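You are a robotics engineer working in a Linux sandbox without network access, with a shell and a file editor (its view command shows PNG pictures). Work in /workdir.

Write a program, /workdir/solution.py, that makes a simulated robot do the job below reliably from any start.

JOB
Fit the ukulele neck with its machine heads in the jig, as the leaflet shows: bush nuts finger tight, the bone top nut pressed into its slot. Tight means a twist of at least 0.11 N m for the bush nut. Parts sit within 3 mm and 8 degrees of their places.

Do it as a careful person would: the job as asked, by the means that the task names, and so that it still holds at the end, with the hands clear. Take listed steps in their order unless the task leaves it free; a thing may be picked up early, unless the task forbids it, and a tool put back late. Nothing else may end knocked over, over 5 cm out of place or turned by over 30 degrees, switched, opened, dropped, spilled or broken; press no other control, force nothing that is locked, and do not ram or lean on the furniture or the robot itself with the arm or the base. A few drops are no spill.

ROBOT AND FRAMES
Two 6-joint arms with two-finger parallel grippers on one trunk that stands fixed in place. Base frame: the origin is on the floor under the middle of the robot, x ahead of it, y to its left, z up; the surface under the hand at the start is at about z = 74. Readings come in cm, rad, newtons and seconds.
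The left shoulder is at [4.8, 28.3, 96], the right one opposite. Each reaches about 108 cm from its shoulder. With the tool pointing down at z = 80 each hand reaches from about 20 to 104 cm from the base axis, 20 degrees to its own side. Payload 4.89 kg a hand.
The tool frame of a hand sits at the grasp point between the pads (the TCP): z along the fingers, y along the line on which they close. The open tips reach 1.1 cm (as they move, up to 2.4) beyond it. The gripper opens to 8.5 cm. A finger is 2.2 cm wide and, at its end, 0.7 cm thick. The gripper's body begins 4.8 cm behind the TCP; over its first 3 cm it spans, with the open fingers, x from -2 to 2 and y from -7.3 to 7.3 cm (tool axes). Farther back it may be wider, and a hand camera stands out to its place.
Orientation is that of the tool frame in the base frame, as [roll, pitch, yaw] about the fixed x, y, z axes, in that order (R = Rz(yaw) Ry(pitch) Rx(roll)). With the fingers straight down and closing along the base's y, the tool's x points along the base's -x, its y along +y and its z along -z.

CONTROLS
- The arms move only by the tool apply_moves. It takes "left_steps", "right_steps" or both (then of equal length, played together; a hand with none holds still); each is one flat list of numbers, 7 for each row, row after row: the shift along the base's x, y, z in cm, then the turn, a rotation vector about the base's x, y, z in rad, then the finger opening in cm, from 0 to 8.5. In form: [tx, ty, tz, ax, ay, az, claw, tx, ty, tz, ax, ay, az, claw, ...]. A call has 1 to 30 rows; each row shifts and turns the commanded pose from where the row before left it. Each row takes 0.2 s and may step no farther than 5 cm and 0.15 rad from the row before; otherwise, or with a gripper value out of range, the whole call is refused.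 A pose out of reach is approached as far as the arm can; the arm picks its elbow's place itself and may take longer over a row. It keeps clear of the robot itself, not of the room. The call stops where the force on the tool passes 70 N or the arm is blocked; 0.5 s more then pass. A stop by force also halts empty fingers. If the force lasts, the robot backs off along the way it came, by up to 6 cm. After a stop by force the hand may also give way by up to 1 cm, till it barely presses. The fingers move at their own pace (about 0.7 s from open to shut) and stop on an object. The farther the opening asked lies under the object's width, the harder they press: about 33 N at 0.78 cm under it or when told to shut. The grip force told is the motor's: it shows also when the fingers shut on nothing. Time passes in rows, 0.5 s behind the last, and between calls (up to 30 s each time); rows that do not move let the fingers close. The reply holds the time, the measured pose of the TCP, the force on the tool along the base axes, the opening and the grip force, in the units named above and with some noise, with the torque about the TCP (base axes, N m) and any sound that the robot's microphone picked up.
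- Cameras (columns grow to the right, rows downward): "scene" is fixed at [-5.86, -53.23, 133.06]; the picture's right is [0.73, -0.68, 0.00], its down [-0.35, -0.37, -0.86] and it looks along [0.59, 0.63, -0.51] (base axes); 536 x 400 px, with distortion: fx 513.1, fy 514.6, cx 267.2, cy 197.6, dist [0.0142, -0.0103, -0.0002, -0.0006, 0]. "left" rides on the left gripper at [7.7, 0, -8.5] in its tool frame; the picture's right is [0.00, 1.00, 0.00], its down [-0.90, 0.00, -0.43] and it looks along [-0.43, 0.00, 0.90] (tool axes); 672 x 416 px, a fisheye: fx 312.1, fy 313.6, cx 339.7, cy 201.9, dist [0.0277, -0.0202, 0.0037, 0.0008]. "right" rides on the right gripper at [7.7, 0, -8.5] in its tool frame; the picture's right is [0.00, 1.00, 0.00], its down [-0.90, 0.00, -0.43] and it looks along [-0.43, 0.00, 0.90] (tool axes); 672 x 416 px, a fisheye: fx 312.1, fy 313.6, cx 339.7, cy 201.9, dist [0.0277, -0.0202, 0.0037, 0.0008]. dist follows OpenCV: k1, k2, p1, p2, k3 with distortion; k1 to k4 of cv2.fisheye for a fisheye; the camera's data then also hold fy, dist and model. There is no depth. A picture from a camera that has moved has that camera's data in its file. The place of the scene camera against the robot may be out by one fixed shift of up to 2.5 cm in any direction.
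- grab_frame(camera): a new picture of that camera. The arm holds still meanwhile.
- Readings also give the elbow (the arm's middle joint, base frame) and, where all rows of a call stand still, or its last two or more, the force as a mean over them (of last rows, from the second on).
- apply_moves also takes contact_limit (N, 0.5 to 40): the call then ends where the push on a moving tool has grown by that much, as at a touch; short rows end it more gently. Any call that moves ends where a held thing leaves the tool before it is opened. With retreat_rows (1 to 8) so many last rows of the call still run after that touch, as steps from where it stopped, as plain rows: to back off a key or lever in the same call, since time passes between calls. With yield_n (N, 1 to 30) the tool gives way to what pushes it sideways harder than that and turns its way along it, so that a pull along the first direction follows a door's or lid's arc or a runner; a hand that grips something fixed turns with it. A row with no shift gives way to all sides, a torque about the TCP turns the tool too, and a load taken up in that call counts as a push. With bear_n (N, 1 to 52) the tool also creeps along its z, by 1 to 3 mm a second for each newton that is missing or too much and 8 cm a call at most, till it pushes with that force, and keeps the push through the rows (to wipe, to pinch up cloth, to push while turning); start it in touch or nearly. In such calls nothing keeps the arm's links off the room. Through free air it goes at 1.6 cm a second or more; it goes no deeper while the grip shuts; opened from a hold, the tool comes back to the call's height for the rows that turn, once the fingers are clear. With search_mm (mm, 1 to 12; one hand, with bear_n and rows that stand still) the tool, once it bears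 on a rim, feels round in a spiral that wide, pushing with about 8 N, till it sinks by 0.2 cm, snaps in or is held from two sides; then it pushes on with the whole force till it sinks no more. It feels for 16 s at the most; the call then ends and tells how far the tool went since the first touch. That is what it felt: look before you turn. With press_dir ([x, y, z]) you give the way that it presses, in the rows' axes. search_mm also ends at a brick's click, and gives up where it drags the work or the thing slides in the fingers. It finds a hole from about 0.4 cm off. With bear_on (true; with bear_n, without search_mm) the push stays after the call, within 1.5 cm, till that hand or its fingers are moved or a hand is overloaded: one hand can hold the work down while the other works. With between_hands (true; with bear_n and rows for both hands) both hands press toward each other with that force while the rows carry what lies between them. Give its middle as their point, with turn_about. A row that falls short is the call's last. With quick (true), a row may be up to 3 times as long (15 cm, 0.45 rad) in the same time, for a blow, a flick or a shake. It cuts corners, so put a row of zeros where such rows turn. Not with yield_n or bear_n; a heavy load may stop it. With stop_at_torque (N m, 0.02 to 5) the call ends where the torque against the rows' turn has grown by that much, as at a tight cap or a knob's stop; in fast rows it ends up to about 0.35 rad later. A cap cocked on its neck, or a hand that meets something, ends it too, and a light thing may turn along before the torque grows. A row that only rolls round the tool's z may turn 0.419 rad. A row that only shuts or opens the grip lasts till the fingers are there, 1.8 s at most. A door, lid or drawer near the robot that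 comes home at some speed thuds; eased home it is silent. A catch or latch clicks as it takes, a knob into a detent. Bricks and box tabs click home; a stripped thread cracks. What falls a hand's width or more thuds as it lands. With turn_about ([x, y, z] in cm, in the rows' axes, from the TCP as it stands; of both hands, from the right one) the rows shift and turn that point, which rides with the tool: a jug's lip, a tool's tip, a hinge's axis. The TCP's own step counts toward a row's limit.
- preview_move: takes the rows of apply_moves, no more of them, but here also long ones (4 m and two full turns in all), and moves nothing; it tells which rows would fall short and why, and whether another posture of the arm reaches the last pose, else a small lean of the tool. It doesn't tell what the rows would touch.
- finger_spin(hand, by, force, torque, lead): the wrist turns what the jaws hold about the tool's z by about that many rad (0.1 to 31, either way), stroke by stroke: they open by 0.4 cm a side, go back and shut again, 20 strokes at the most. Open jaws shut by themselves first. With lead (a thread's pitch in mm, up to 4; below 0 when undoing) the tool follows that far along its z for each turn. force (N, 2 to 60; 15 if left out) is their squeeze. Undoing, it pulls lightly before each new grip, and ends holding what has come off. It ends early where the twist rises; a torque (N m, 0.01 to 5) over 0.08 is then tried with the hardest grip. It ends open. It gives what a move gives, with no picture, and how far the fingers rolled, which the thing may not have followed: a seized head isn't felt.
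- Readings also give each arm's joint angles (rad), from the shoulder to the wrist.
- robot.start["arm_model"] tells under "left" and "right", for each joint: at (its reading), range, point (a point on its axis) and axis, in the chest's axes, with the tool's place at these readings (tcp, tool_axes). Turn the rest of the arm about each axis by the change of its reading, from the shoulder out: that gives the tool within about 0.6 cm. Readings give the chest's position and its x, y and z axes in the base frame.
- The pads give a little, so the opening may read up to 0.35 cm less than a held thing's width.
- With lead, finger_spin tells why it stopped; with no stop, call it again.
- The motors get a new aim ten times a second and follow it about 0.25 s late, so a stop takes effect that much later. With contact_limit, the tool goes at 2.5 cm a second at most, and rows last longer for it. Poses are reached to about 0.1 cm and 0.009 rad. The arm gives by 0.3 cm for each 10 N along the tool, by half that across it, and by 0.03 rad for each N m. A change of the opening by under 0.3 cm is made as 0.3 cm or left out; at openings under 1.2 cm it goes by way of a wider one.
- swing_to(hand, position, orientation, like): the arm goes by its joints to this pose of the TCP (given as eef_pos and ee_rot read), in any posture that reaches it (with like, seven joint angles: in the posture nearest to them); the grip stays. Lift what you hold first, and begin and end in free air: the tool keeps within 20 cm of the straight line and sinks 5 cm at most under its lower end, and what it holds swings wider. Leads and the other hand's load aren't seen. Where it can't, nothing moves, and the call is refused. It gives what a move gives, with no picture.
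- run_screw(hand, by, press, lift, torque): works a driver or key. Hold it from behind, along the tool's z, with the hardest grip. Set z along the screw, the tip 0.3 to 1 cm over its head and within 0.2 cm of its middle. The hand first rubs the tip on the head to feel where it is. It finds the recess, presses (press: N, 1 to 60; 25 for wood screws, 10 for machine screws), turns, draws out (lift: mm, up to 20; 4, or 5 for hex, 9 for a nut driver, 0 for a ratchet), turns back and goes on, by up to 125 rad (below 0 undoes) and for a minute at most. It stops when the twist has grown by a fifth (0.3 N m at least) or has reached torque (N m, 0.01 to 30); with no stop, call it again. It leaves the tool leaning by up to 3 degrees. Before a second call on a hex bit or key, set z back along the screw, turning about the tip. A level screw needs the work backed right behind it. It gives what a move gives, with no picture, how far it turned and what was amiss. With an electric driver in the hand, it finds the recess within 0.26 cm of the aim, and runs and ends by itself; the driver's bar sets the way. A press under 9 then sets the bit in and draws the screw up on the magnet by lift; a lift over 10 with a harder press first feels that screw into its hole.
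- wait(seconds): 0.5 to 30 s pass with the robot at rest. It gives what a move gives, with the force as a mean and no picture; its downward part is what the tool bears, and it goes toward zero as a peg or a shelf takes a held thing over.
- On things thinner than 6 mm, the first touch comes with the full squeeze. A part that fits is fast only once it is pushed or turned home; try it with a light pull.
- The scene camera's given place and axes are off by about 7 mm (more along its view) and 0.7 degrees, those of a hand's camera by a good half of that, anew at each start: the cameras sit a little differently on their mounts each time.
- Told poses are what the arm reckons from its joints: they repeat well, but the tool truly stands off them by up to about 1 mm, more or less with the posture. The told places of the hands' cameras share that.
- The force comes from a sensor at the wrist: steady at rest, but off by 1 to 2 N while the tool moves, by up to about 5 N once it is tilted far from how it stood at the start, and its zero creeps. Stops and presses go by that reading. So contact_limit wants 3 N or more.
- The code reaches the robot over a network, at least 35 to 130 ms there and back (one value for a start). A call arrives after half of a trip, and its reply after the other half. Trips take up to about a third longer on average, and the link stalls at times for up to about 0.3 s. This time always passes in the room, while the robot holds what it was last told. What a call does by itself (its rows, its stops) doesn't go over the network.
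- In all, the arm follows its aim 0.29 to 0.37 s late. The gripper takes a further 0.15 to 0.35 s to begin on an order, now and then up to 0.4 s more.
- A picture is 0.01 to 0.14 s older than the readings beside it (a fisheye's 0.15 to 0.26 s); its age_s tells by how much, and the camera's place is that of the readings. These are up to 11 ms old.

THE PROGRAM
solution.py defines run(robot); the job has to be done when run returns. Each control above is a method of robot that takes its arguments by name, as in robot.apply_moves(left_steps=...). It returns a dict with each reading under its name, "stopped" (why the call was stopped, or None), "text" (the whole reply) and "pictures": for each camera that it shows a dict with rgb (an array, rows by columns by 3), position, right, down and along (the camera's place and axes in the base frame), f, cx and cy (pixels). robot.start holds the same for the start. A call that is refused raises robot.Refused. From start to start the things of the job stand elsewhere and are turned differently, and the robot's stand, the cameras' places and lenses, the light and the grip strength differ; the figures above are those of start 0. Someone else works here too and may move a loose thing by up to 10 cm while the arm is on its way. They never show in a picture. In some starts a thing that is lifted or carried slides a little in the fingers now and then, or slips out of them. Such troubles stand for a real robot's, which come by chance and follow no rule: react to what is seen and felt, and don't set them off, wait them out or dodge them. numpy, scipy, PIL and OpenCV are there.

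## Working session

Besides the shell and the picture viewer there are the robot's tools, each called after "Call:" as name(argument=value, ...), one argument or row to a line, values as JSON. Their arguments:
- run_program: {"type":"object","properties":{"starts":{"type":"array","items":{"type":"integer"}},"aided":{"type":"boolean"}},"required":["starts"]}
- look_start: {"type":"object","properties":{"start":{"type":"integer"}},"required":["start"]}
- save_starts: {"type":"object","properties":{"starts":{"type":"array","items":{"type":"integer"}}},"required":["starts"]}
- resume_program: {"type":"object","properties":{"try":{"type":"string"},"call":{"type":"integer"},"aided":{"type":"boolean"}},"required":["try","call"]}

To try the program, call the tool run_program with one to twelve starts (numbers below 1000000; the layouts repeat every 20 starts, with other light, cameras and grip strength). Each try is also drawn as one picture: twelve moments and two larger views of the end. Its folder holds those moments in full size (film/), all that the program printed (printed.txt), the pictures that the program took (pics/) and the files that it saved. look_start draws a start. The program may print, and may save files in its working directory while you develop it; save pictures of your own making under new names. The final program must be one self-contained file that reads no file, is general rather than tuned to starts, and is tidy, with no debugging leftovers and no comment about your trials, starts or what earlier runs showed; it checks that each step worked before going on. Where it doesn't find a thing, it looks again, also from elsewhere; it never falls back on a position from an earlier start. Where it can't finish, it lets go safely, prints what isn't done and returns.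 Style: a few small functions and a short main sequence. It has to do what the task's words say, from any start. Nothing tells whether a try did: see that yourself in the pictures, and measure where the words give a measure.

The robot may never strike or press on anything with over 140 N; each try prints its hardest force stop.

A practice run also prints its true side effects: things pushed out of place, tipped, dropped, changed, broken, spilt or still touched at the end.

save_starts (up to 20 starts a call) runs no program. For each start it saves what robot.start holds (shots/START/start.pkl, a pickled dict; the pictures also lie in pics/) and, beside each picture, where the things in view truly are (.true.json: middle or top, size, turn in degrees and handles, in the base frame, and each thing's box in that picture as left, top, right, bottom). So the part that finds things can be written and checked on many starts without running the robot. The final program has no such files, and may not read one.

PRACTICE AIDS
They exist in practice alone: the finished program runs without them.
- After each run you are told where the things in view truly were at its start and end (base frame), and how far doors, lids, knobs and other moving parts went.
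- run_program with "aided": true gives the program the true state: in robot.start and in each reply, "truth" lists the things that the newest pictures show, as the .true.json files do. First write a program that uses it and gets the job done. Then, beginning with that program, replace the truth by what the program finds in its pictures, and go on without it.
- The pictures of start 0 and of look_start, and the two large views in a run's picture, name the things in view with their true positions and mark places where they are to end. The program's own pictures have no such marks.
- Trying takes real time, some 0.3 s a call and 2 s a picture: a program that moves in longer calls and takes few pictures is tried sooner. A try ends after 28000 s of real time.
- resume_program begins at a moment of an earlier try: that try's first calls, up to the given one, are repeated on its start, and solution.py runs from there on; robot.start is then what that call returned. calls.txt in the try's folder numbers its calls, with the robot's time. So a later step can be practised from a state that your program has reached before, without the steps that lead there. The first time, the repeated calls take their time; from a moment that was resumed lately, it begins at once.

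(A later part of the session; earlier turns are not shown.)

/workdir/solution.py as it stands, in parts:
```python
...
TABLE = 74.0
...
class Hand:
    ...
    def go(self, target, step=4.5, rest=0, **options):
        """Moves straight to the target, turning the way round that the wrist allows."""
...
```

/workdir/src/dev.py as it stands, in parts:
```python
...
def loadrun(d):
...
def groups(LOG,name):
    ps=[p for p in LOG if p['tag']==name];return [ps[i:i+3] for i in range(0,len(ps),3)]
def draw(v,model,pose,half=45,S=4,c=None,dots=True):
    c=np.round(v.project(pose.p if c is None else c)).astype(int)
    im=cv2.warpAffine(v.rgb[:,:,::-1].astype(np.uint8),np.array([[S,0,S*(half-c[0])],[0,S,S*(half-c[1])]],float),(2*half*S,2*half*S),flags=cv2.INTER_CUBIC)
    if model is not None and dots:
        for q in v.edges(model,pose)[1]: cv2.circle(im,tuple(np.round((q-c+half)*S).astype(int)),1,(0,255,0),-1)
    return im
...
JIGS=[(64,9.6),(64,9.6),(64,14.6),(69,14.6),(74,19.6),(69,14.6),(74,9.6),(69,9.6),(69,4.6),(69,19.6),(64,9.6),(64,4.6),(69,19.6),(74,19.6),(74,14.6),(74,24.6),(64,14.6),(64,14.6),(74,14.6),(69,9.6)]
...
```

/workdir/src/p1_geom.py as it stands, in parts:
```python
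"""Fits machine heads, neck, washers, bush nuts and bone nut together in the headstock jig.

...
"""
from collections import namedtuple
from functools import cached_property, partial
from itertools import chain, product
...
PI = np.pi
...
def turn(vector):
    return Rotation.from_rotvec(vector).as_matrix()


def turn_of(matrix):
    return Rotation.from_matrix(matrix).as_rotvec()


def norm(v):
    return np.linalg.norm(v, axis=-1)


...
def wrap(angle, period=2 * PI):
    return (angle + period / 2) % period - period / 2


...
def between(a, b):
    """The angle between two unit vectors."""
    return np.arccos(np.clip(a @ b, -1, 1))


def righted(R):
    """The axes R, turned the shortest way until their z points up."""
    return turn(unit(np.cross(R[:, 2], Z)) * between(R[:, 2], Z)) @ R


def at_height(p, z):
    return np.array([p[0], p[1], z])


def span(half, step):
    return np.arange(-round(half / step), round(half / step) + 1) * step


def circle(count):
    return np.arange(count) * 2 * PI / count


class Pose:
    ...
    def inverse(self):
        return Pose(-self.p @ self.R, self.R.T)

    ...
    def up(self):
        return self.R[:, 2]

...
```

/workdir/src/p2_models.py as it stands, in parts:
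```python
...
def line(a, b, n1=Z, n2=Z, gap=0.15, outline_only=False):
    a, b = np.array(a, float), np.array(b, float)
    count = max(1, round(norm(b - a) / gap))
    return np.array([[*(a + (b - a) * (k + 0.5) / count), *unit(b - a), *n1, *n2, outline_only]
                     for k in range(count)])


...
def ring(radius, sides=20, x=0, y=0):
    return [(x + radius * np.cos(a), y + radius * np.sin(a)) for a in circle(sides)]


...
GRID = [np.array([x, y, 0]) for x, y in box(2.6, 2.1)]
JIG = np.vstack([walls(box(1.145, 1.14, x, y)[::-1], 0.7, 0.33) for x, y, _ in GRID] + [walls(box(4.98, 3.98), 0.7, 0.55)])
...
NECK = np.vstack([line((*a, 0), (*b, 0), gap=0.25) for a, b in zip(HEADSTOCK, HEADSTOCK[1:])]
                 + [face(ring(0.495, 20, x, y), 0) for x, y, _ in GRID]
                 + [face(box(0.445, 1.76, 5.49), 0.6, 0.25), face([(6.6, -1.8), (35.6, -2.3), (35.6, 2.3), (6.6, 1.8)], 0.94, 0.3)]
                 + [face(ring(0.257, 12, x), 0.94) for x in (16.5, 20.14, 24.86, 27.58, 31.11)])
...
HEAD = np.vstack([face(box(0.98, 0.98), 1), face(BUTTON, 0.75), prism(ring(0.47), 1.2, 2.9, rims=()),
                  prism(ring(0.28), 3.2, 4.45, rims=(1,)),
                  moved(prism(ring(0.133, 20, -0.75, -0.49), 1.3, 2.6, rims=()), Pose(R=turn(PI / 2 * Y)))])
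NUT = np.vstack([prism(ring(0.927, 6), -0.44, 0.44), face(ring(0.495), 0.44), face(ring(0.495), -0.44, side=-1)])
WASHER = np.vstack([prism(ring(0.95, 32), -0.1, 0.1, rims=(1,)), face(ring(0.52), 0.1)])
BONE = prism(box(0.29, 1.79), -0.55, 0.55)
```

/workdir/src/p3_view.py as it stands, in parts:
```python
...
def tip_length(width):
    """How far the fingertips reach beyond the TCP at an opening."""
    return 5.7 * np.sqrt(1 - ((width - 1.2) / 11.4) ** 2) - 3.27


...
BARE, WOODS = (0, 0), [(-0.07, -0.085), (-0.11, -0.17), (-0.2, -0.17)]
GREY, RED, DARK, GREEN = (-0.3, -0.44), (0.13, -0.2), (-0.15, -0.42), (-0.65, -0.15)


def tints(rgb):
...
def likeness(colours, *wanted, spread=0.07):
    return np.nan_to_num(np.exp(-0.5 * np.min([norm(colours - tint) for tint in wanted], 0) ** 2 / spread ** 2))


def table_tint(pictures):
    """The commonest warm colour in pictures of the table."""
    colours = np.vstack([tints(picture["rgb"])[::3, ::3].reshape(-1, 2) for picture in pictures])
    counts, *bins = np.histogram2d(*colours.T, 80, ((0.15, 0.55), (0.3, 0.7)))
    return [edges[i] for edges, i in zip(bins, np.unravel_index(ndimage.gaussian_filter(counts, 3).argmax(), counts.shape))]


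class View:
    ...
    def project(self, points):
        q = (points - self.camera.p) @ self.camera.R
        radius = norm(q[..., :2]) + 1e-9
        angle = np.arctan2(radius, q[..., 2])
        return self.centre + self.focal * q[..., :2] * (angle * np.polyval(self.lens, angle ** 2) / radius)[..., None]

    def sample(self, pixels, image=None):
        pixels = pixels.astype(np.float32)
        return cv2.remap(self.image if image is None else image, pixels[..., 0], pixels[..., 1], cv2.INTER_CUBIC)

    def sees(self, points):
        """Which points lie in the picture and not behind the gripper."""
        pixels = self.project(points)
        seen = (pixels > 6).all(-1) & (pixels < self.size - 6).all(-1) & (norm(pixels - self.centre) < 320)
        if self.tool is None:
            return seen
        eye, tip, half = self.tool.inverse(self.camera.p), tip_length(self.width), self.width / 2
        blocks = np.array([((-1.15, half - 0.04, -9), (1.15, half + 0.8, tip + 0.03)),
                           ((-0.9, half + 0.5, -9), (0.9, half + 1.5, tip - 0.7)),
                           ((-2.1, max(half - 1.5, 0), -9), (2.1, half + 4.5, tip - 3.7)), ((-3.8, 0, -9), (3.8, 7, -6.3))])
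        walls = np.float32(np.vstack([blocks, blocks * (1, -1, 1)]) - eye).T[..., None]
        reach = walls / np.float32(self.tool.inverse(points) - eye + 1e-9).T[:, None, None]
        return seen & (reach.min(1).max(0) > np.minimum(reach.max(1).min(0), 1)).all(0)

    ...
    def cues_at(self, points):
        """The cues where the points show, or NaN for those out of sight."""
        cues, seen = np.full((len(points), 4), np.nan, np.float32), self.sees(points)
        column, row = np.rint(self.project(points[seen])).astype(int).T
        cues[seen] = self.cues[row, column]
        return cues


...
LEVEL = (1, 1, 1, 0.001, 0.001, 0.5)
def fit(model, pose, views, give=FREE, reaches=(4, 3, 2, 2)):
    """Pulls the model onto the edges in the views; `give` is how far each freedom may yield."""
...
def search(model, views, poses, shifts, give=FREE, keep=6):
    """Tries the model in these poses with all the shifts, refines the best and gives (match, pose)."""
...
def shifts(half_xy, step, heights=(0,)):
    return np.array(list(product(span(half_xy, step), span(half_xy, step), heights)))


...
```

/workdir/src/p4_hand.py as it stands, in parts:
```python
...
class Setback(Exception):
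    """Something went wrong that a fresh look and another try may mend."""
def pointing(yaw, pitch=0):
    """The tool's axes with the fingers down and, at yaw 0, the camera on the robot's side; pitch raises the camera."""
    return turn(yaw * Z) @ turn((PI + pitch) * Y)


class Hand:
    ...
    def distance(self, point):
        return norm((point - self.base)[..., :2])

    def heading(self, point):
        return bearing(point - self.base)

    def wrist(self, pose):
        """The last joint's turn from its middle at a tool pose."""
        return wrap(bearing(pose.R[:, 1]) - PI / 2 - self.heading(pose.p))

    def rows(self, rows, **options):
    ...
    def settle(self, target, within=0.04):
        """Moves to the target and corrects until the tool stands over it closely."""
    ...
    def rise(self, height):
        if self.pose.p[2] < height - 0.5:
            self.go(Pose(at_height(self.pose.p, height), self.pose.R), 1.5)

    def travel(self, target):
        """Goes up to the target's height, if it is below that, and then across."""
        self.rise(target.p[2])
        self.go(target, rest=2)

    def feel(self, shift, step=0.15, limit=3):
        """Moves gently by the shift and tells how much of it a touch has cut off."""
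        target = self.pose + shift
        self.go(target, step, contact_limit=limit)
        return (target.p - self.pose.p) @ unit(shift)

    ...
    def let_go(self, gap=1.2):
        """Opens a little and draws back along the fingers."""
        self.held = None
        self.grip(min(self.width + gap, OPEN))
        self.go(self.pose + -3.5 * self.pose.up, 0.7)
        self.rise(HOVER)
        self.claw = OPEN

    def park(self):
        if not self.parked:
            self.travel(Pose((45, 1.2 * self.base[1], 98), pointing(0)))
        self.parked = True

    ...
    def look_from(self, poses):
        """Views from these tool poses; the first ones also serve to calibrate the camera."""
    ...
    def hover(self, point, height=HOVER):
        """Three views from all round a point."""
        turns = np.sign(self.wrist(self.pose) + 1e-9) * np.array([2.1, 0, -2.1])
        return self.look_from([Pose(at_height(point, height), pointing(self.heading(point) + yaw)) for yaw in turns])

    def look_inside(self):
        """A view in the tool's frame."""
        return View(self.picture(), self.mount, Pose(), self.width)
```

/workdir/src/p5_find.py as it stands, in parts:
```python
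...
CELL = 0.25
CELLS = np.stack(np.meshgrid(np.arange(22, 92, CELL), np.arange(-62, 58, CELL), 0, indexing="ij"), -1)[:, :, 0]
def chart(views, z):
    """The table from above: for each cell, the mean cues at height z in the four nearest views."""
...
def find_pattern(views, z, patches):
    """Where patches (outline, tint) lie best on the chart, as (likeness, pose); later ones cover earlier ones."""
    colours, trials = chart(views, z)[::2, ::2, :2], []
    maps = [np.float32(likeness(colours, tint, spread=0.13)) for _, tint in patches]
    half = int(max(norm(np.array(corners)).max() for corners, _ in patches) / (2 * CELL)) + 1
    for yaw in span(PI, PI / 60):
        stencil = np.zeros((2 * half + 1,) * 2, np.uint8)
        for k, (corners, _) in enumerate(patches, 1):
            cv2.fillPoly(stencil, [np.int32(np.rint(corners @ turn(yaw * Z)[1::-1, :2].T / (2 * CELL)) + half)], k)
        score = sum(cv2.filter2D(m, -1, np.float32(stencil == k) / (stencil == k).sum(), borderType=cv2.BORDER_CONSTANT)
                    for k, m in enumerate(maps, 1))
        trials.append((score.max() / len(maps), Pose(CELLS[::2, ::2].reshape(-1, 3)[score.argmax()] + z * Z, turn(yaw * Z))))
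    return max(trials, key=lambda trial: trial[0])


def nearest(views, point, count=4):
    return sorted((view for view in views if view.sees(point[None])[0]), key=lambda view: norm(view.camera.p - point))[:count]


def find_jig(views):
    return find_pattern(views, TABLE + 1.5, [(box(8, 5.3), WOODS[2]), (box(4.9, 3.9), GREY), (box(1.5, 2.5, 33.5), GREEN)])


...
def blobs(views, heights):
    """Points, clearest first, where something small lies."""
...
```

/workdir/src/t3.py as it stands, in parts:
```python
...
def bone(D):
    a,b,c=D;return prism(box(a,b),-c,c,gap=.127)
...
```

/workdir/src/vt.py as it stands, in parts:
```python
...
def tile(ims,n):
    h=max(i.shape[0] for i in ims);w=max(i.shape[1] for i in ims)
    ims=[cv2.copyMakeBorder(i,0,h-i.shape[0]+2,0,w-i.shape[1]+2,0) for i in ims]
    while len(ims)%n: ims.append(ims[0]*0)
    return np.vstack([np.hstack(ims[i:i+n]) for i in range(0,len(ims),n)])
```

```bash
cd /workdir/src
python3 - <<'E'
s=open('p1_geom.py').read()
s=s.replace("from collections import namedtuple\n","from dataclasses import dataclass\n")
open('p1_geom.py','w').write(s)
E
cat > p6_parts.py <<'E'
# ---------------------------------------------------------------- the small parts

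def spins(count, alike=1):
    return [turn(angle / alike * Z) for angle in circle(count)]


def leanings(step, most):
    """Rotations that lean the z axis all ways, up to an angle."""
    return [turn(angle * at_height(axis, 0)) for angle in np.arange(step, most + 1e-6, step)
            for axis in ring(1, round(2 * PI * np.sin(angle) / step))]


def products(*turns):
    return [np.linalg.multi_dot(factors) for factors in product(*turns)]


@dataclass
class Grip:
    pose: Pose              # the held point and the tool's axes, in the part's frame
    width: float
    depth: float            # how far the fingertips should pass that point
    shallowest: float       # and how far they must
    cost: float = 0
    fits: bool = True       # whether the part can be fitted in this grip


@dataclass(eq=False)
class Kind:
    name: str
    model: np.ndarray
    least: float            # the match that counts as seen
    tint: tuple             # its tint, and how far that may stray
    upright: list           # the rotations in which it is sought first
    fallen: list            # and all the others
    grips: list
    seats: list             # its places on the jig or the neck
    slack: float            # how far above these it may come to rest
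    turns: int = 1          # how many turns about its axis leave it alike
    two_sided: bool = False
    steady: float = 0.35    # the tilt from which it falls back upright
    radius: float = 1.2     # how far from a blob its origin may lie


HEADS = Kind("machine head", HEAD, least=0.5, tint=(STEEL, 0.2), upright=spins(60),
             fallen=products(spins(36), [turn(1.85 * X), turn(-1.85 * X), turn(-1.85 * Y)]),
             grips=[Grip(Pose(2.5 * Z, pointing(PI + a)), 0.95, 1.2, 0.15, 0.1 * a * a, abs(a) < 1.6) for a in wrap(circle(24))],
             seats=[Pose(p, turn(np.sign(p[1]) * PI / 2 * Z)) for p in GRID], slack=0.22)
WASHERS = Kind("washer", WASHER, least=0.55, tint=(STEEL, 0.12), upright=spins(1), fallen=leanings(0.25, 1.3),
               grips=[Grip(Pose(R=pointing(a)), 1.8, 0.22, 0, 0.5 * np.cos(a) ** 2) for a in circle(24)],
               seats=[Pose(p + 0.1 * Z) for p in GRID], slack=0.32, turns=12, two_sided=True, steady=1.0)
NUTS = Kind("bush nut", NUT, least=0.55, tint=(BRASS, 0.25), upright=spins(6, 6),
            fallen=products(leanings(PI / 10, PI / 2), spins(3, 6)),
            grips=[Grip(Pose(R=pointing(a)), 1.65, 0.3, -0.15, 0.4 * abs(np.sin(3 * a))) for a in circle(24)],
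            seats=[Pose(p + 0.64 * Z) for p in GRID], slack=0.85, turns=12, two_sided=True, steady=0.7)
BONES = Kind("bone nut", BONE, least=0.58, tint=(IVORY, 0.08), upright=spins(30, 2),
             fallen=products(spins(24, 2), [turn(a * X) for a in span(0.4, 0.2)], [np.eye(3), turn(PI / 2 * Y)]),
             grips=[Grip(Pose(R=turn(roll * Y) @ pointing(a + yaw)), *rest) for a in circle(2) for roll, yaw, *rest in (
                 (0, PI / 2, 0.58, -0.15, -0.33), (0, 0, 3.55, 0.4, -0.05, 0, False),
                 (PI / 2, PI / 2, 1.1, 0.2, -0.05, 1, False), (-PI / 2, PI / 2, 1.1, 0.2, -0.05, 1, False))],
             seats=[Pose((6.27, 0, 0.85))], slack=0.22, turns=2, radius=2)
FLIP = Pose(R=turn(PI * Y))


def wrong_colour(kind, pose, views):
    """How far the colour inside a part's outline is from what it should be."""
    inside = pose(0.76 * kind.model[norm(kind.model[:, :3]) > 0.75, :3])
    cues = np.ma.median(np.ma.masked_invalid(np.vstack([view.cues_at(inside) for view in views])), 0).filled(9)
    too_dark = kind is BONES and np.median([view.lightness(inside) / view.image[..., 0].mean() for view in views]) < 0.95
    return max(0, norm(cues[:2] - kind.tint[0]) - kind.tint[1]) + 0.2 * too_dark


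def notches(bone, views):
    """The evidence that the bone's string notches lie in the top of this pose."""
    marks = np.array([(x, y, 0.52) for x in (-0.25, 0, 0.25) for y in (-1.35, -0.45, 0.45, 1.35)])
    evidence = 0
    for view in views:
        eye = bone.inverse(view.camera.p)
        shown = marks[(eye[2] > 2) | (marks[:, 0] * eye[0] > 0.5)]
        if len(shown):
            lights = np.array([view.lightness(bone(shown + y * Y)) for y in span(0.3, 0.05)])
            evidence += np.mean(1 - lights[4:-4].mean(1).min() / np.median(lights)) - 0.03
    return evidence


def locate(kind, views, place, turns, radius):
    """The best match of such a part about a place, and its pose."""
    around = shifts(radius, 0.15, span(0.9, 0.3))
    quality, pose = search(kind.model, views, [Pose(place, R) for R in turns], around[around[:, 2] + place[2] > TABLE - 0.3])
    if kind is not HEADS and pose.up[2] < 0:
        pose = pose * FLIP
    if pose.tilt < 0.1:
        pose = fit(kind.model, Pose(pose.p, righted(pose.R)), views, LEVEL, (2, 2))
    if kind is BONES:
        pose = max(pose, pose * FLIP, key=lambda way: notches(way, views))
    return quality - 1.5 * wrong_colour(kind, pose, views), pose


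def sightings(kind, views, leads):
    """Places where such a part may lie: first those where it clearly stands, then the likeliest others."""
    for turns, least in ((kind.upright, kind.least), (kind.fallen, kind.least - 0.15)):
        trials = [locate(kind, nearest(views, lead), lead, turns, kind.radius) for lead in leads]
        trials.sort(key=lambda trial: -trial[0])
        places = [pose.p for quality, pose in trials if quality > least]
        places = [place for k, place in enumerate(places) if all(norm(place - other) > 1 for other in places[:k])]
        yield from places[:6]


def seated(kind, views, seat):
    """The part's pose if one sits in this seat."""
    turns = kind.upright if kind.turns > 2 else spins(1)
    quality, pose = search(kind.model, views, [seat * Pose(R=R) for R in turns], shifts(0.3, 0.1, span(0.9, 0.15)), LEVEL)
    off = seat.inverse * pose
    if (quality - wrong_colour(kind, pose, views) > kind.least - 0.12 and norm(off.p[:2]) < 0.3 and -0.3 < off.p[2] < kind.slack
            and (kind.turns > 2 or abs(off.yaw) < 0.14)):
        return pose


# ---------------------------------------------------------------- choosing a grasp

PITCHES = (-0.3, 1.22)
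SURFACES = (([BARE], 0), (WOODS, TABLE + 0.95), ([RED], TABLE + 3.5), ([DARK], TABLE + 4.7))


def shell(width):
    """Points on the outside of fingers, knuckles, body and camera, in the tool's frame."""
    tip, half = tip_length(width), width / 2
    points = ([(x, half + y, tip - z) for x in span(1.2, 0.6) for y, z in ((0, 0), (0.4, 0), (0.8, 0), (0, 0.7), (1.4, 0.9), (1.5, 2.2))]
              + [(x, half + y, tip - z) for x in (-2, 0, 2) for y in (2, 4.5) for z in (3.7, 6)]
              + [(x, y, z) for x in (-3.8, 6, 10) for y in (1, 3) for z in (-7.5, -11)])
    return np.vstack([points, np.multiply(points, (1, -1, 1))])


def clash(tools, widths, views, jig):
    """For each tool pose, how much of the hand would lie in something.

    A point is free where some view shows a known surface behind it and below it. Above the things on
    the table all is free, but for the leaflet that leans behind the jig."""
    points = np.vstack([tool(shell(width)) for tool, width in zip(tools, widths)])
    free = 1.0 * (points[:, 2] > TABLE + 7.8)
    for view in views:
        low = free < 0.8
        colours = view.cues_at(points[low])[:, :2]
        for known, top in SURFACES:
            free[low] = np.maximum(free[low], likeness(colours, *known) * (points[low, 2] > top))
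    leaflet = jig.inverse(points)[:, 1] > 6.5 + 0.5 * (points[:, 2] - TABLE)
    return ((1 - free) ** 4 + leaflet).reshape(len(tools), -1).sum(1)


def release_pitch(held):
    """The tool's pitch that brings a held part nearest to upright, and the tilt that is left."""
    wanted = np.arctan2(held.up[0], -held.up[2]) if abs(held.up[1]) < 0.7 else 0
    pitch = np.clip(wanted, *PITCHES)
    return pitch, between(pointing(0, pitch) @ held.up, Z)


def grasps(kind, part):
    """All the ways to take a part, as (cost, tool pose, grip, whether it can be fitted so)."""
    points = part(kind.model[:, :3])
    floor = points[:, 2].min() + (-0.3 if kind is WASHERS else 0.08)
    for way, grip in product([part, part * FLIP][:1 + kind.two_sided], kind.grips):
        aligned = way * grip.pose
        lean, roll = np.arctan2(aligned.R[2, 0], -aligned.R[2, 2]), abs(aligned.R[2, 1])
        pitches = [lean] * int(-0.4 < lean < 0.8) + [-0.45, -0.25, -0.12, 0] * int(abs(lean) > 0.2)
        for pitch, offset in product(pitches if roll < 0.5 else [], span(0.8, 0.2)):
            R = aligned.R @ turn((pitch - lean) * Y)
            middle = aligned.p + offset * R[:, 0]
            corner = 1.1 * abs(R[2, 0]) + (grip.width / 2 + 1) * roll
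            depth = min(grip.depth, (middle[2] - corner - floor) / -R[2, 2])
            if depth > grip.shallowest and way.tilt < (1.8 if kind.two_sided else 4):
                tool = Pose(middle + (depth - tip_length(grip.width)) * R[:, 2], R)
                release, tilt = release_pitch(tool.inverse * way)
                down = -pointing(0, release)[2]
                fall = 1.1 * abs(down[0]) + tip_length(grip.width) * down[2] - (tool.inverse(points) @ down).max()
                fits = grip.fits and pitch == lean and abs(offset) < 0.5
                cost = (grip.cost + 0.6 * offset ** 2 + 4 * roll ** 2 + 3 * max(0, grip.shallowest + 0.2 - depth)
                        + 2 * min(tilt / kind.steady, 1.3) ** 2 + max(0, fall))
                yield cost, tool, tool.inverse * way, grip, fits


E
cat > p7_job.py <<'E'
# ---------------------------------------------------------------- the bench

class Bench:
    """The hands and what they have seen. The left one assembles; the right one brings what is far."""

    def __init__(self, robot):
        self.left, self.right = Hand(robot, "left"), Hand(robot, "right")
        self.jig = self.neck = self.views = self.neck_rest = None
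        self.surveys, self.blocked, self.done, self.turned_home = 0, [], [], set()

    def use(self, hand):
        (self.left if hand is self.right else self.right).park()
        return hand

    def survey(self):
        """Looks over the whole table, each time from other places."""
        shift, yaw = ((0, 0), (4, 0.9), (-4, -0.9))[self.surveys % 3]
        self.surveys += 1
        self.views = None
        views = []
        for hand, ys in ((self.right, (-34, -18, -2)), (self.left, (42, 24, 6))):
            places = [(48, y) for y in ys] + [(68, y) for y in ys[::-1]]
            views += self.use(hand).look_from([Pose((x, y + shift, 94), pointing(yaw, 0.2)) for x, y in places])
        if self.jig is None:
            guess = find_jig(views)
            quality, jig = search(JIG, nearest(views, guess.p), [guess * Pose(R=turn(a * Z)) for a in span(0.06, 0.03)],
                                  shifts(0.7, 0.1, span(0.3, 0.3)), LEVEL)
            if quality < 0.45:
                raise Setback("the jig isn't found")
            self.jig = jig
        leads = blobs(views, TABLE + np.array([0.4, 1, 1.6] + [4.1, 4.9] * (self.neck is not None)))
        leads = leads[(self.jig.inverse(leads)[:, :2] < (46, 12)).all(1)][:60]
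        self.views, self.sightings = views, {kind: sightings(kind, views, leads) for kind in (HEADS, WASHERS, NUTS, BONES)}

    def inspect(self):
        """Views of the jig, from which it or the neck on it is measured anew."""
        views = self.use(self.left).hover(self.jig(2 * X), HOVER + 1)
        quality, neck = search(NECK, views, [self.jig * NECK_SEAT * Pose(R=turn(a * Z)) for a in span(0.04, 0.02)],
                               shifts(0.3, 0.1, span(0.3, 0.15)), LEVEL)
        self.neck = neck if quality > 0.45 and norm(neck.p - self.jig(NECK_SEAT.p)) < 0.35 else None
        if self.neck is None:
            quality, jig = search(JIG, views, [self.jig], shifts(0.3, 0.1), LEVEL)
            if quality > 0.5:
                self.jig = jig
        return views

    def seats(self, kind):
        if kind is not HEADS and self.neck is None:
            raise Setback("the neck isn't seen in its place")
        return [(self.jig if kind is HEADS else self.neck) * seat for seat in kind.seats]

    def find(self, kind, filled):
        """The hand for the next loose part of a kind, its pose, and close views of it."""
        for place in self.sightings[kind]:
            if all(norm(place - seat.p) > 1 for seat in filled):
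                hand = self.use(self.left if self.left.distance(place) < REACH else self.right)
                views = hand.hover(place - max(0, self.jig.inverse(place)[1] - 3) * self.jig.R[:, 1], max(HOVER, place[2] + 7))
                quality, pose = locate(kind, views, place, kind.upright + kind.fallen, kind.radius + 0.6)
                if quality > kind.least and all(norm(pose.p - seat.p) > 1 for seat in filled):
                    return hand, pose, views
        raise Setback(f"no loose {kind.name} is found")

    def free_spot(self, hand, pitch):
        """A tool pose on bare table, in reach of both hands, that leaves room for the hand."""
        bare = cv2.GaussianBlur(np.float32(likeness(chart(self.views, TABLE)[..., :2], BARE)), (0, 0), 1) > 0.4
        room = (CELL * ndimage.distance_transform_edt(np.pad(bare, 1))[1:-1, 1:-1])[::6, ::6].ravel()
        spots = CELLS[::6, ::6].reshape(-1, 3) + TABLE * Z
        cost = 0.04 * norm(spots - self.jig.p) - np.minimum(room, 5.5) + 9 * (self.jig.inverse(spots)[:, 1] > 0)
        cost += np.maximum(0, np.maximum(self.left.distance(spots), hand.distance(spots)) - 76)
        best = np.argsort(cost)[:120]
        sideways = PI / 2 * np.sign(-hand.base[1]) * (pitch > 0.5)
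        tools = [Pose(spot, pointing(hand.heading(spot) + sideways, pitch)) for spot in spots[best]]
        clashes = clash([tool + 2.4 * Z for tool in tools], [3] * len(tools), self.views, self.jig)
        return tools[np.argmin(cost[best] + 0.2 * clashes)]


# ---------------------------------------------------------------- handling

def fitting_pose(bench, kind, held, seat):
    """The handiest tool pose that puts a held part in its seat, and its cost."""
    tools = [seat * Pose(R=R) * held.inverse for R in spins(kind.turns)]
    costs = [0.02 * abs(bench.left.wrist(tool)) + 9 * (abs(bench.left.wrist(tool)) > WRIST)
             + 0.1 * max(0, bench.jig.inverse(tool(7.7 * X))[1] - 6) for tool in tools]
    return tools[np.argmin(costs)], min(costs)


def choose_grasp(bench, hand, kind, part, seat, views):
    """The cheapest grasp that is clear of everything else and hasn't failed before."""
    options = []
    for cost, tool, held, grip, fits in grasps(kind, part):
        if abs(hand.wrist(tool)) < WRIST:
            fitting = fitting_pose(bench, kind, held, seat)[1] if fits and hand is bench.left else 9
            cost += sum(2 * np.exp(-(norm(tool.p - bad.p) / 0.6) ** 2 - (norm(turn_of(tool.R @ bad.R.T)) / 0.4) ** 2)
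                        for bad in bench.blocked)
            options.append((cost + min(fitting, 1.5), tool, held, grip, fitting < 1.5))
    options = sorted(options, key=lambda option: option[0])[:400]
    if not options:
        raise Setback(f"the {kind.name} lies so that it can't be taken")
    clashes = clash([option[1] for option in options], [option[3].width + 1.2 for option in options],
                    views + nearest(bench.views, part.p), bench.jig)
    return options[np.argmin([option[0] + 0.5 * more for option, more in zip(options, clashes)])][1:]


def take(bench, hand, tool, width, spare, gap=1.2):
    """Feels down to a grasp and shuts the fingers; `spare` is how far short of it they may stop."""
    hand.claw, start = width + gap, tool + -2.5 * tool.up
    hand.travel(Pose(at_height(start.p, max(HOVER, start.p[2] + 2)), tool.R))
    touched = hand.feel(start.p - hand.pose.p, 0.5) > 0.4
    if not touched:
        hand.settle(start, 0.07)
    if touched or hand.feel(2.5 * tool.up, 0.25) > spare:
        bench.blocked.append(tool)
        hand.go(hand.pose + -2 * tool.up, 0.7)
        raise Setback("the fingers met something")
    hand.grip(0)
    if abs(hand.width - width) > 0.3:
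        bench.blocked.append(tool)
        hand.let_go()
        raise Setback("the grip missed")


def carry(hand, tool):
    """Takes what is held to a tool pose and makes sure that it is still there."""
    width = hand.width
    hand.travel(tool)
    if hand.width < width - 0.35:
        raise Setback("the part has slipped out")


def check_hold(hand, kind):
    """Measures the part in the fingers; false if it has slid."""
    views, held = [hand.look_inside()], hand.held
    spin, still = 0.3 * (kind is HEADS) + 0.001, 0.002
    quality, seen = search(kind.model, views, [held * Pose(R=turn(a * Z)) for a in span(spin, 0.05)], shifts(0, 1),
                           (0.1, still, still, still, still, spin))
    slides = np.array([(x, 0, z) for x in span(1.4, 0.07) for z in span(1.2, 0.3)])
    other, slid = search(kind.model, views, [Pose(held.p, turn(a * Y) @ held.R) for a in span(0.5, 0.1)], slides,
                         (0.2, still, 0.2, still, 0.1, spin))
    firm = quality > max(0.25, 0.7 * other) and abs(seen.p[0] - held.p[0]) < 0.2
    hand.held = seen if firm else slid
    return firm


def insert(hand, tool, slack):
    """Lowers the held part into its seat, trying a little aside where it catches."""
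    hand.go(tool + 3.2 * Z, 1)
    hand.settle(tool + 2.6 * Z, 0.07)
    if hand.feel(-1.5 * Z, 0.25) > 0.3:
        return False
    for aside in [(0, 0)] + ring(0.08, 4) + ring(0.15, 6):
        hand.settle(tool + at_height(aside, 1.1))
        if hand.feel((tool.p[2] - 0.15 - hand.pose.p[2]) * Z, 0.1) < slack + 0.15:
            return True
        hand.go(hand.pose + 0.5 * Z)
    return False


def set_down(bench, hand, kind):
    """Puts the held part on a free spot, as upright as the hand can, to be taken afresh."""
    tool = bench.free_spot(hand, release_pitch(hand.held)[0])
    tool = Pose(tool.p - tool.R @ hand.held.p, tool.R)
    lowest = min(tool(shell(hand.width))[:, 2].min(), (tool * hand.held)(kind.model[:, :3])[:, 2].min())
    tool += (TABLE - lowest) * Z
    carry(hand, Pose(at_height(tool.p, HOVER + 1.5), tool.R))
    hand.go(tool + 2.5 * Z, 1.5, rest=1)
    hand.feel(-4 * Z, 0.2)
    place = at_height(hand.pose(hand.held.p), TABLE + 0.4)
    hand.let_go(1.6)
    bench.sightings[kind] = chain([place], bench.sightings[kind])


def bring(bench, kind, seat, filled):
    """Takes a loose part and puts it in the seat, or else on a free spot."""
    hand, part, views = bench.find(kind, filled)
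    tool, held, grip, fits = choose_grasp(bench, hand, kind, part, seat, views)
    take(bench, hand, tool, grip.width, held.p[2] * 0 + max(0.15, tip_length(grip.width) - (held * grip.pose).p[2] - grip.shallowest))
    hand.held = held + (tool.p - hand.pose.p) @ tool.R * (1, 0, 1)
    if fits:
        tool = fitting_pose(bench, kind, hand.held, seat)[0]
        carry(hand, Pose(at_height(tool.p, HOVER + 1.5 * (kind is HEADS)), tool.R))
        if check_hold(hand, kind) and insert(hand, fitting_pose(bench, kind, hand.held, seat)[0], kind.slack):
            if kind is BONES:
                hand.rows([STILL] * 8, bear_n=PRESS)
            return hand.let_go()
        hand.rise(HOVER + 1.5)
    set_down(bench, hand, kind)


def fill(bench, kind):
    """Brings a part to the next empty seat; true once none is empty."""
    views = bench.inspect()
    filled, empty = [], []
    for seat in bench.seats(kind):
        (filled if seated(kind, views, seat) else empty).append(seat)
    if empty:
        bring(bench, kind, empty[0], filled)
    return not empty


E
python3 - <<'E'
s=open('p3_view.py').read()
s=s.replace("(-0.15, -0.42), (-0.65, -0.15)\n","(-0.15, -0.42), (-0.65, -0.15)\nSTEEL, BRASS, IVORY = (-0.27, -0.42), (-0.12, 0.06), (-0.24, -0.35)\n")
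s=s.replace('''    def sees(self, points):''','''    def lightness(self, points):
        return self.sample(self.project(points[None]))[0, :, 0]

    def sees(self, points):''')
open('p3_view.py','w').write(s)
s=open('p5_find.py').read()
s=s.replace("as (likeness, pose); later","as a pose; later").replace("    return max(trials, key=lambda trial: trial[0])","    return max(trials, key=lambda trial: trial[0])[1]")
open('p5_find.py','w').write(s)
E
cat > t10.py <<'E'
exec(open('dev.py').read())
for d in ('0','1','2','12'):
    LOG,TR=loadrun('/workdir/runs/006_start'+d);print(d,sorted(set(p['tag'] for p in LOG)),len(LOG))
E
python3 t10.py; ls ../runs/02[1-4]_start20/*.pkl
```

```text
0 ['bone top nut', 'bush nut', 'bush washer', 'jig', 'machine head', 'survey', 'ukulele neck'] 56
1 ['bone top nut', 'bush nut', 'bush washer', 'jig', 'machine head', 'survey', 'ukulele neck'] 59
2 ['bone top nut', 'bush nut', 'bush washer', 'jig', 'machine head', 'survey', 'ukulele neck'] 56
12 ['bone top nut', 'bush nut', 'bush washer', 'jig', 'machine head', 'survey', 'ukulele neck'] 53
../runs/021_start20/neck.pkl
../runs/021_start20/state.pkl
../runs/021_start20/w0.pkl
../runs/021_start20/w1.pkl
../runs/021_start20/w2.pkl
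../runs/021_start20/w3.pkl
../runs/021_start20/washers.pkl
../runs/022_start20/n0.pkl
../runs/023_start20/n1.pkl
../runs/024_start20/b.pkl
../runs/024_start20/bone.pkl
../runs/024_start20/done.pkl
../runs/024_start20/neck.pkl
```

```bash
cd /workdir/src
python3 - <<'E'
s=open('p6_parts.py').read()
s=s.replace("0.5 * np.cos(a) ** 2","0.5 * np.sin(a) ** 2")
open('p6_parts.py','w').write(s)
s=open('p7_job.py').read()
s=s.replace("""    take(bench, hand, tool, grip.width, held.p[2] * 0 + max(0.15, tip_length(grip.width) - (held * grip.pose).p[2] - grip.shallowest))
""","""    depth = tip_length(grip.width) - held(grip.pose.p)[2]
    take(bench, hand, tool, grip.width, max(0.15, depth - grip.shallowest))
""")
open('p7_job.py','w').write(s)
E
cat >> dev.py <<'E'

class Fake: pass
def fakebench(s,views):
    b=Bench.__new__(Bench);b.views=views;b.jig=Pose((*JIGS[s],75.2),turn(-PI/2*Z));b.blocked=[];b.neck=None
    for side,y in(('left',42),('right',-42)):
        h=Hand.__new__(Hand);h.base=np.array([6,y,0.]);h.side=side;setattr(b,side,h)
    return b
def drawgrasp(v,K,P,tool,w,half=70,S=2):
    im=draw(v,K.model,P,half,S);c=np.round(v.project(P.p)).astype(int)
    for sg in(1,-1):
        t=tip_length(w);q=tool(np.array([(-1.1,sg*w/2,t),(1.1,sg*w/2,t),(1.1,sg*(w/2+.7),t),(-1.1,sg*(w/2+.7),t)]))
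        cv2.polylines(im,[np.int32((v.project(q)-c+half)*S)],True,(255,0,255),1)
    a,b=np.int32((v.project(tool(np.array([(0,0,t),(2,0,t)])))-c+half)*S);cv2.line(im,tuple(a),tuple(b),(0,255,255),1)
    return im
E
cat > t10.py <<'E'
exec(open('dev.py').read())
ims=[]
for s in map(int,sys.argv[2:]):
    LOG,TR=loadrun(f'/workdir/runs/006_start{s}')
    bal={side:table_tint([p for p in LOG if p['side']==side and p['tag']=='survey']) for side in('left','right')}
    def mk(p): v=view(p);v.balance=bal[p['side']];return v
    b=fakebench(s,[mk(p) for p in LOG if p['tag']=='survey'])
    for tag,K in(('machine head',HEADS),('bush nut',NUTS),('bone top nut',BONES),('bush washer',WASHERS)):
        for G in groups(LOG,tag)[:1 if K is WASHERS else 4]:
            V=[mk(p) for p in G];c=at_height(G[0]['tool'].p,74.6);t0=time.time()
            q,P=locate(K,V,c+(K is WASHERS)*Z,K.upright+K.fallen,K.radius+.6);t1=time.time()
            h=b.left if b.left.distance(P.p)<REACH else b.right;seat=(b.jig if K is HEADS else b.jig+2.48*Z)*K.seats[0]
            tool,held,grip,fits=choose_grasp(b,h,K,P,seat,V)
            cl=clash([tool],[grip.width+1.2],V+nearest(b.views,P.p),b.jig)[0]
            print(s,K.name,round(q,2),P,h.side,'w',grip.width,fits,'pitch',round(np.arctan2(tool.R[2,0],-tool.R[2,2]),2),'held',held.p.round(2),'rel',np.round(release_pitch(held),2),'clash',round(cl,1),'t',round(t1-t0,1),round(time.time()-t1,1),(round(notches(P,V),2),round(notches(P*FLIP,V),2)) if K is BONES else '')
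            ims.append(drawgrasp(V[0],K,P,tool,grip.width+1.2,55,2))
cv2.imwrite(sys.argv[1],tile(ims,7))
E
(python3 t10.py /tmp/a.png 0 1 > /tmp/a.txt 2>&1 &  python3 t10.py /tmp/b.png 2 12 > /tmp/b.txt 2>&1; wait); cat /tmp/a.txt /tmp/b.txt; python3 -c "
import cv2,numpy as np
cv2.imwrite('/workdir/v/a.png',np.vstack([cv2.imread('/tmp/a.png'),cv2.imread('/tmp/b.png')]))"
```

```text
0 machine head 0.69 <[50.89 16.05 74.02] yaw 31.6 tilt 0.0> left w 0.95 True pitch 0.0 held [0.   0.   3.73] rel [-0.  0.] clash 0.0 t 0.8 0.3 
0 machine head -0.08 <[61.49 21.36 76.12] yaw 9.7 tilt 113.7> left w 0.95 False pitch -0.25 held [1.97 0.   0.25] rel [-0.3   1.94] clash 0.0 t 0.7 0.2 
0 machine head 0.64 <[51.09 25.04 74.07] yaw 144.8 tilt 0.0> left w 0.95 True pitch 0.0 held [0.   0.   3.73] rel [-0.  0.] clash 0.0 t 0.7 0.0 
0 machine head 0.67 <[48.41  0.15 74.  ] yaw 30.6 tilt 0.0> left w 0.95 True pitch 0.0 held [0.   0.   3.73] rel [-0.  0.] clash 0.0 t 0.7 0.2 
0 bush nut 0.79 <[35.39  2.78 74.53] yaw 26.0 tilt 0.0> left w 1.65 True pitch 0.0 held [0.   0.   2.13] rel [-0.  0.] clash 0.0 t 0.8 0.1 
0 bush nut 0.8 <[48.71 10.99 74.53] yaw 10.6 tilt 0.0> left w 1.65 True pitch -0.0 held [0.   0.   2.13] rel [-0.  0.] clash 0.0 t 0.8 0.1 
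0 bush nut 0.46 <[51.97 -4.19 74.74] yaw 11.5 tilt 38.2> left w 1.65 True pitch 0.67 held [ 0.   -0.    2.37] rel [-0.  0.] clash 0.0 t 0.8 0.1 
0 bush nut 0.76 <[34.33 -1.8  74.5 ] yaw 58.7 tilt 0.0> left w 1.65 True pitch 0.0 held [-0.    0.    2.13] rel [-0.  0.] clash 0.0 t 0.8 0.1 
0 bone nut 0.69 <[ 56.94 -30.04  74.7 ] yaw 26.8 tilt 0.0> right w 0.58 False pitch -0.0 held [0.6  0.   2.57] rel [-0.  0.] clash 0.2 t 1.5 0.0 (np.float32(0.24), np.float32(-0.01))
0 washer 0.64 <[53.26 -7.5  75.66] yaw -1.3 tilt 0.0> left w 1.8 True pitch 0.0 held [0.  0.  2.2] rel [-0.  0.] clash 0.0 t 0.4 0.1 
1 machine head 0.66 <[48.2   7.53 74.01] yaw 116.7 tilt 0.0> left w 0.95 True pitch 0.0 held [0.   0.   3.73] rel [-0.  0.] clash 0.0 t 0.8 0.2 
1 machine head 0.68 <[40.13 16.57 74.  ] yaw 128.3 tilt 0.0> left w 0.95 True pitch 0.0 held [-0.    0.    3.73] rel [-0.  0.] clash 0.0 t 0.8 0.0 
1 machine head 0.66 <[49.51 17.12 74.01] yaw 120.0 tilt 0.0> left w 0.95 True pitch 0.0 held [-0.   -0.    3.73] rel [-0.  0.] clash 0.0 t 0.8 0.0 
1 machine head 0.58 <[61.43 23.16 73.97] yaw 34.5 tilt 0.0> left w 0.95 True pitch 0.0 held [0.   0.   3.73] rel [-0.  0.] clash 0.0 t 0.8 0.2 
1 bush nut 0.73 <[ 52.98 -30.99  74.47] yaw -11.6 tilt 0.0> right w 1.65 False pitch 0.0 held [0.2  0.   2.13] rel [-0.  0.] clash 0.0 t 0.8 0.2 
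1 bush nut 0.74 <[ 54.26 -24.21  75.24] yaw 32.1 tilt 0.0> left w 1.65 True pitch 0.0 held [ 0.   -0.    2.13] rel [-0.  0.] clash 0.0 t 0.8 0.1 
1 bush nut 0.65 <[53.58 -1.28 74.47] yaw 32.2 tilt 0.0> left w 1.65 True pitch 0.0 held [-0.    0.    2.13] rel [-0.  0.] clash 0.0 t 0.8 0.1 
1 bush nut 0.7 <[46.93 -0.32 74.43] yaw 15.5 tilt 0.0> left w 1.65 True pitch 0.0 held [0.   0.   2.13] rel [-0.  0.] clash 0.0 t 0.8 0.1 
1 bone nut 0.77 <[ 41.19 -27.86  74.55] yaw 58.9 tilt 0.0> left w 0.58 True pitch 0.0 held [0.2  0.   2.57] rel [-0.  0.] clash 0.0 t 1.4 0.0 (np.float32(0.04), np.float32(-0.09))
1 washer 0.29 <[ 51.28 -11.17  76.74] yaw -4.8 tilt 70.8> left w 1.8 False pitch -0.0 held [-0.8  0.   2.2] rel [1.22 0.02] clash 0.7 t 0.3 0.1 
2 machine head 0.71 <[50.83 11.42 74.  ] yaw -174.0 tilt 0.0> left w 0.95 True pitch 0.0 held [0.   0.   3.73] rel [-0.  0.] clash 0.0 t 0.8 0.3 
2 machine head 0.68 <[56.45 26.75 74.03] yaw -93.8 tilt 0.0> left w 0.95 True pitch 0.0 held [0.   0.   3.73] rel [-0.  0.] clash 0.0 t 0.7 0.2 
2 machine head 0.66 <[50.09 25.71 74.04] yaw 100.4 tilt 0.0> left w 0.95 True pitch 0.0 held [ 0.   -0.    3.73] rel [-0.  0.] clash 0.0 t 0.7 0.0 
2 machine head 0.61 <[52.19  6.28 74.08] yaw -11.7 tilt 0.0> left w 0.95 True pitch 0.0 held [0.   0.   3.73] rel [-0.  0.] clash 0.0 t 0.8 0.0 
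2 bush nut 0.74 <[52.9  34.87 74.5 ] yaw 31.3 tilt 0.0> left w 1.65 True pitch 0.0 held [-0.    0.    2.13] rel [-0.  0.] clash 0.0 t 0.8 0.1 
2 bush nut 0.48 <[ 49.37 -23.75  74.78] yaw -177.2 tilt 85.8> left w 1.65 False pitch -0.12 held [-0.6  -0.    2.13] rel [1.22 0.3 ] clash 0.0 t 0.8 0.1 
2 bush nut 0.71 <[ 53.72 -20.45  75.22] yaw 14.0 tilt 0.0> left w 1.65 True pitch -0.0 held [-0.    0.    2.13] rel [-0.  0.] clash 0.0 t 0.8 0.1 
2 bush nut 0.64 <[57.12 -6.36 74.53] yaw 10.9 tilt 0.0> left w 1.65 True pitch -0.0 held [0.4  0.   2.13] rel [-0.  0.] clash 0.0 t 0.8 0.1 
2 bone nut 0.7 <[ 43.86 -25.62  74.62] yaw -86.4 tilt 180.0> left w 3.55 False pitch -0.0 held [0.2  0.   1.91] rel [-0.3   2.84] clash 0.0 t 1.5 0.0 (np.float32(-0.06), np.float32(-0.12))
2 washer 0.73 <[53.32 -2.56 75.64] yaw -0.5 tilt 0.0> left w 1.8 True pitch 0.0 held [ 0.  -0.   2.2] rel [-0.  0.] clash 0.0 t 0.4 0.1 
12 machine head 0.65 <[60.34 19.72 74.08] yaw -112.9 tilt 0.0> left w 0.95 True pitch 0.0 held [ 0.   -0.    3.73] rel [-0.  0.] clash 0.0 t 0.8 0.2 
12 machine head 0.64 <[49.4  28.56 74.05] yaw 142.4 tilt 0.0> left w 0.95 True pitch 0.0 held [-0.    0.    3.73] rel [-0.  0.] clash 0.0 t 0.8 0.2 
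12 machine head 0.65 <[62.12 34.76 74.02] yaw -27.8 tilt 0.0> left w 0.95 True pitch 0.0 held [0.   0.   3.73] rel [-0.  0.] clash 0.1 t 0.8 0.1 
12 machine head -0.2 <[54.28 12.69 74.87] yaw 46.0 tilt 111.7> left w 0.95 False pitch -0.45 held [-2.29 -0.    2.22] rel [1.22 0.28] clash 0.0 t 0.7 0.0 
12 bush nut 0.71 <[ 52.08 -17.05  74.89] yaw 12.1 tilt 31.5> left w 1.65 True pitch 0.53 held [-0.4   0.    2.31] rel [-0.  0.] clash 1.0 t 0.8 0.2 
12 bush nut 0.05 <[59.79 -6.95 74.53] yaw 26.3 tilt 68.0> left w 1.65 False pitch -0.25 held [-0.8   0.    2.36] rel [0.93 0.  ] clash 18.9 t 0.8 0.1 
12 bush nut 0.73 <[54.46  2.51 75.27] yaw 0.4 tilt 0.0> left w 1.65 True pitch -0.0 held [0.   0.   2.13] rel [-0.  0.] clash 0.0 t 0.8 0.1 
12 bush nut 0.75 <[59.61  6.26 74.42] yaw 36.4 tilt 0.0> left w 1.65 True pitch -0.0 held [0.2  0.   2.13] rel [-0.  0.] clash 0.0 t 0.8 0.1 
12 bone nut 0.73 <[ 61.63 -17.68  74.26] yaw -178.6 tilt 91.4> left w 3.55 False pitch -0.12 held [-0.6   0.    2.29] rel [1.22 0.26] clash 2.0 t 1.4 0.0 (np.float32(0.42), np.float32(-0.19))
12 washer 0.14 <[ 58.45 -10.33  76.53] yaw 19.7 tilt 70.2> left w 1.8 False pitch -0.12 held [-0.8  0.   2.2] rel [1.1 0. ] clash 0.0 t 0.3 0.1 
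```

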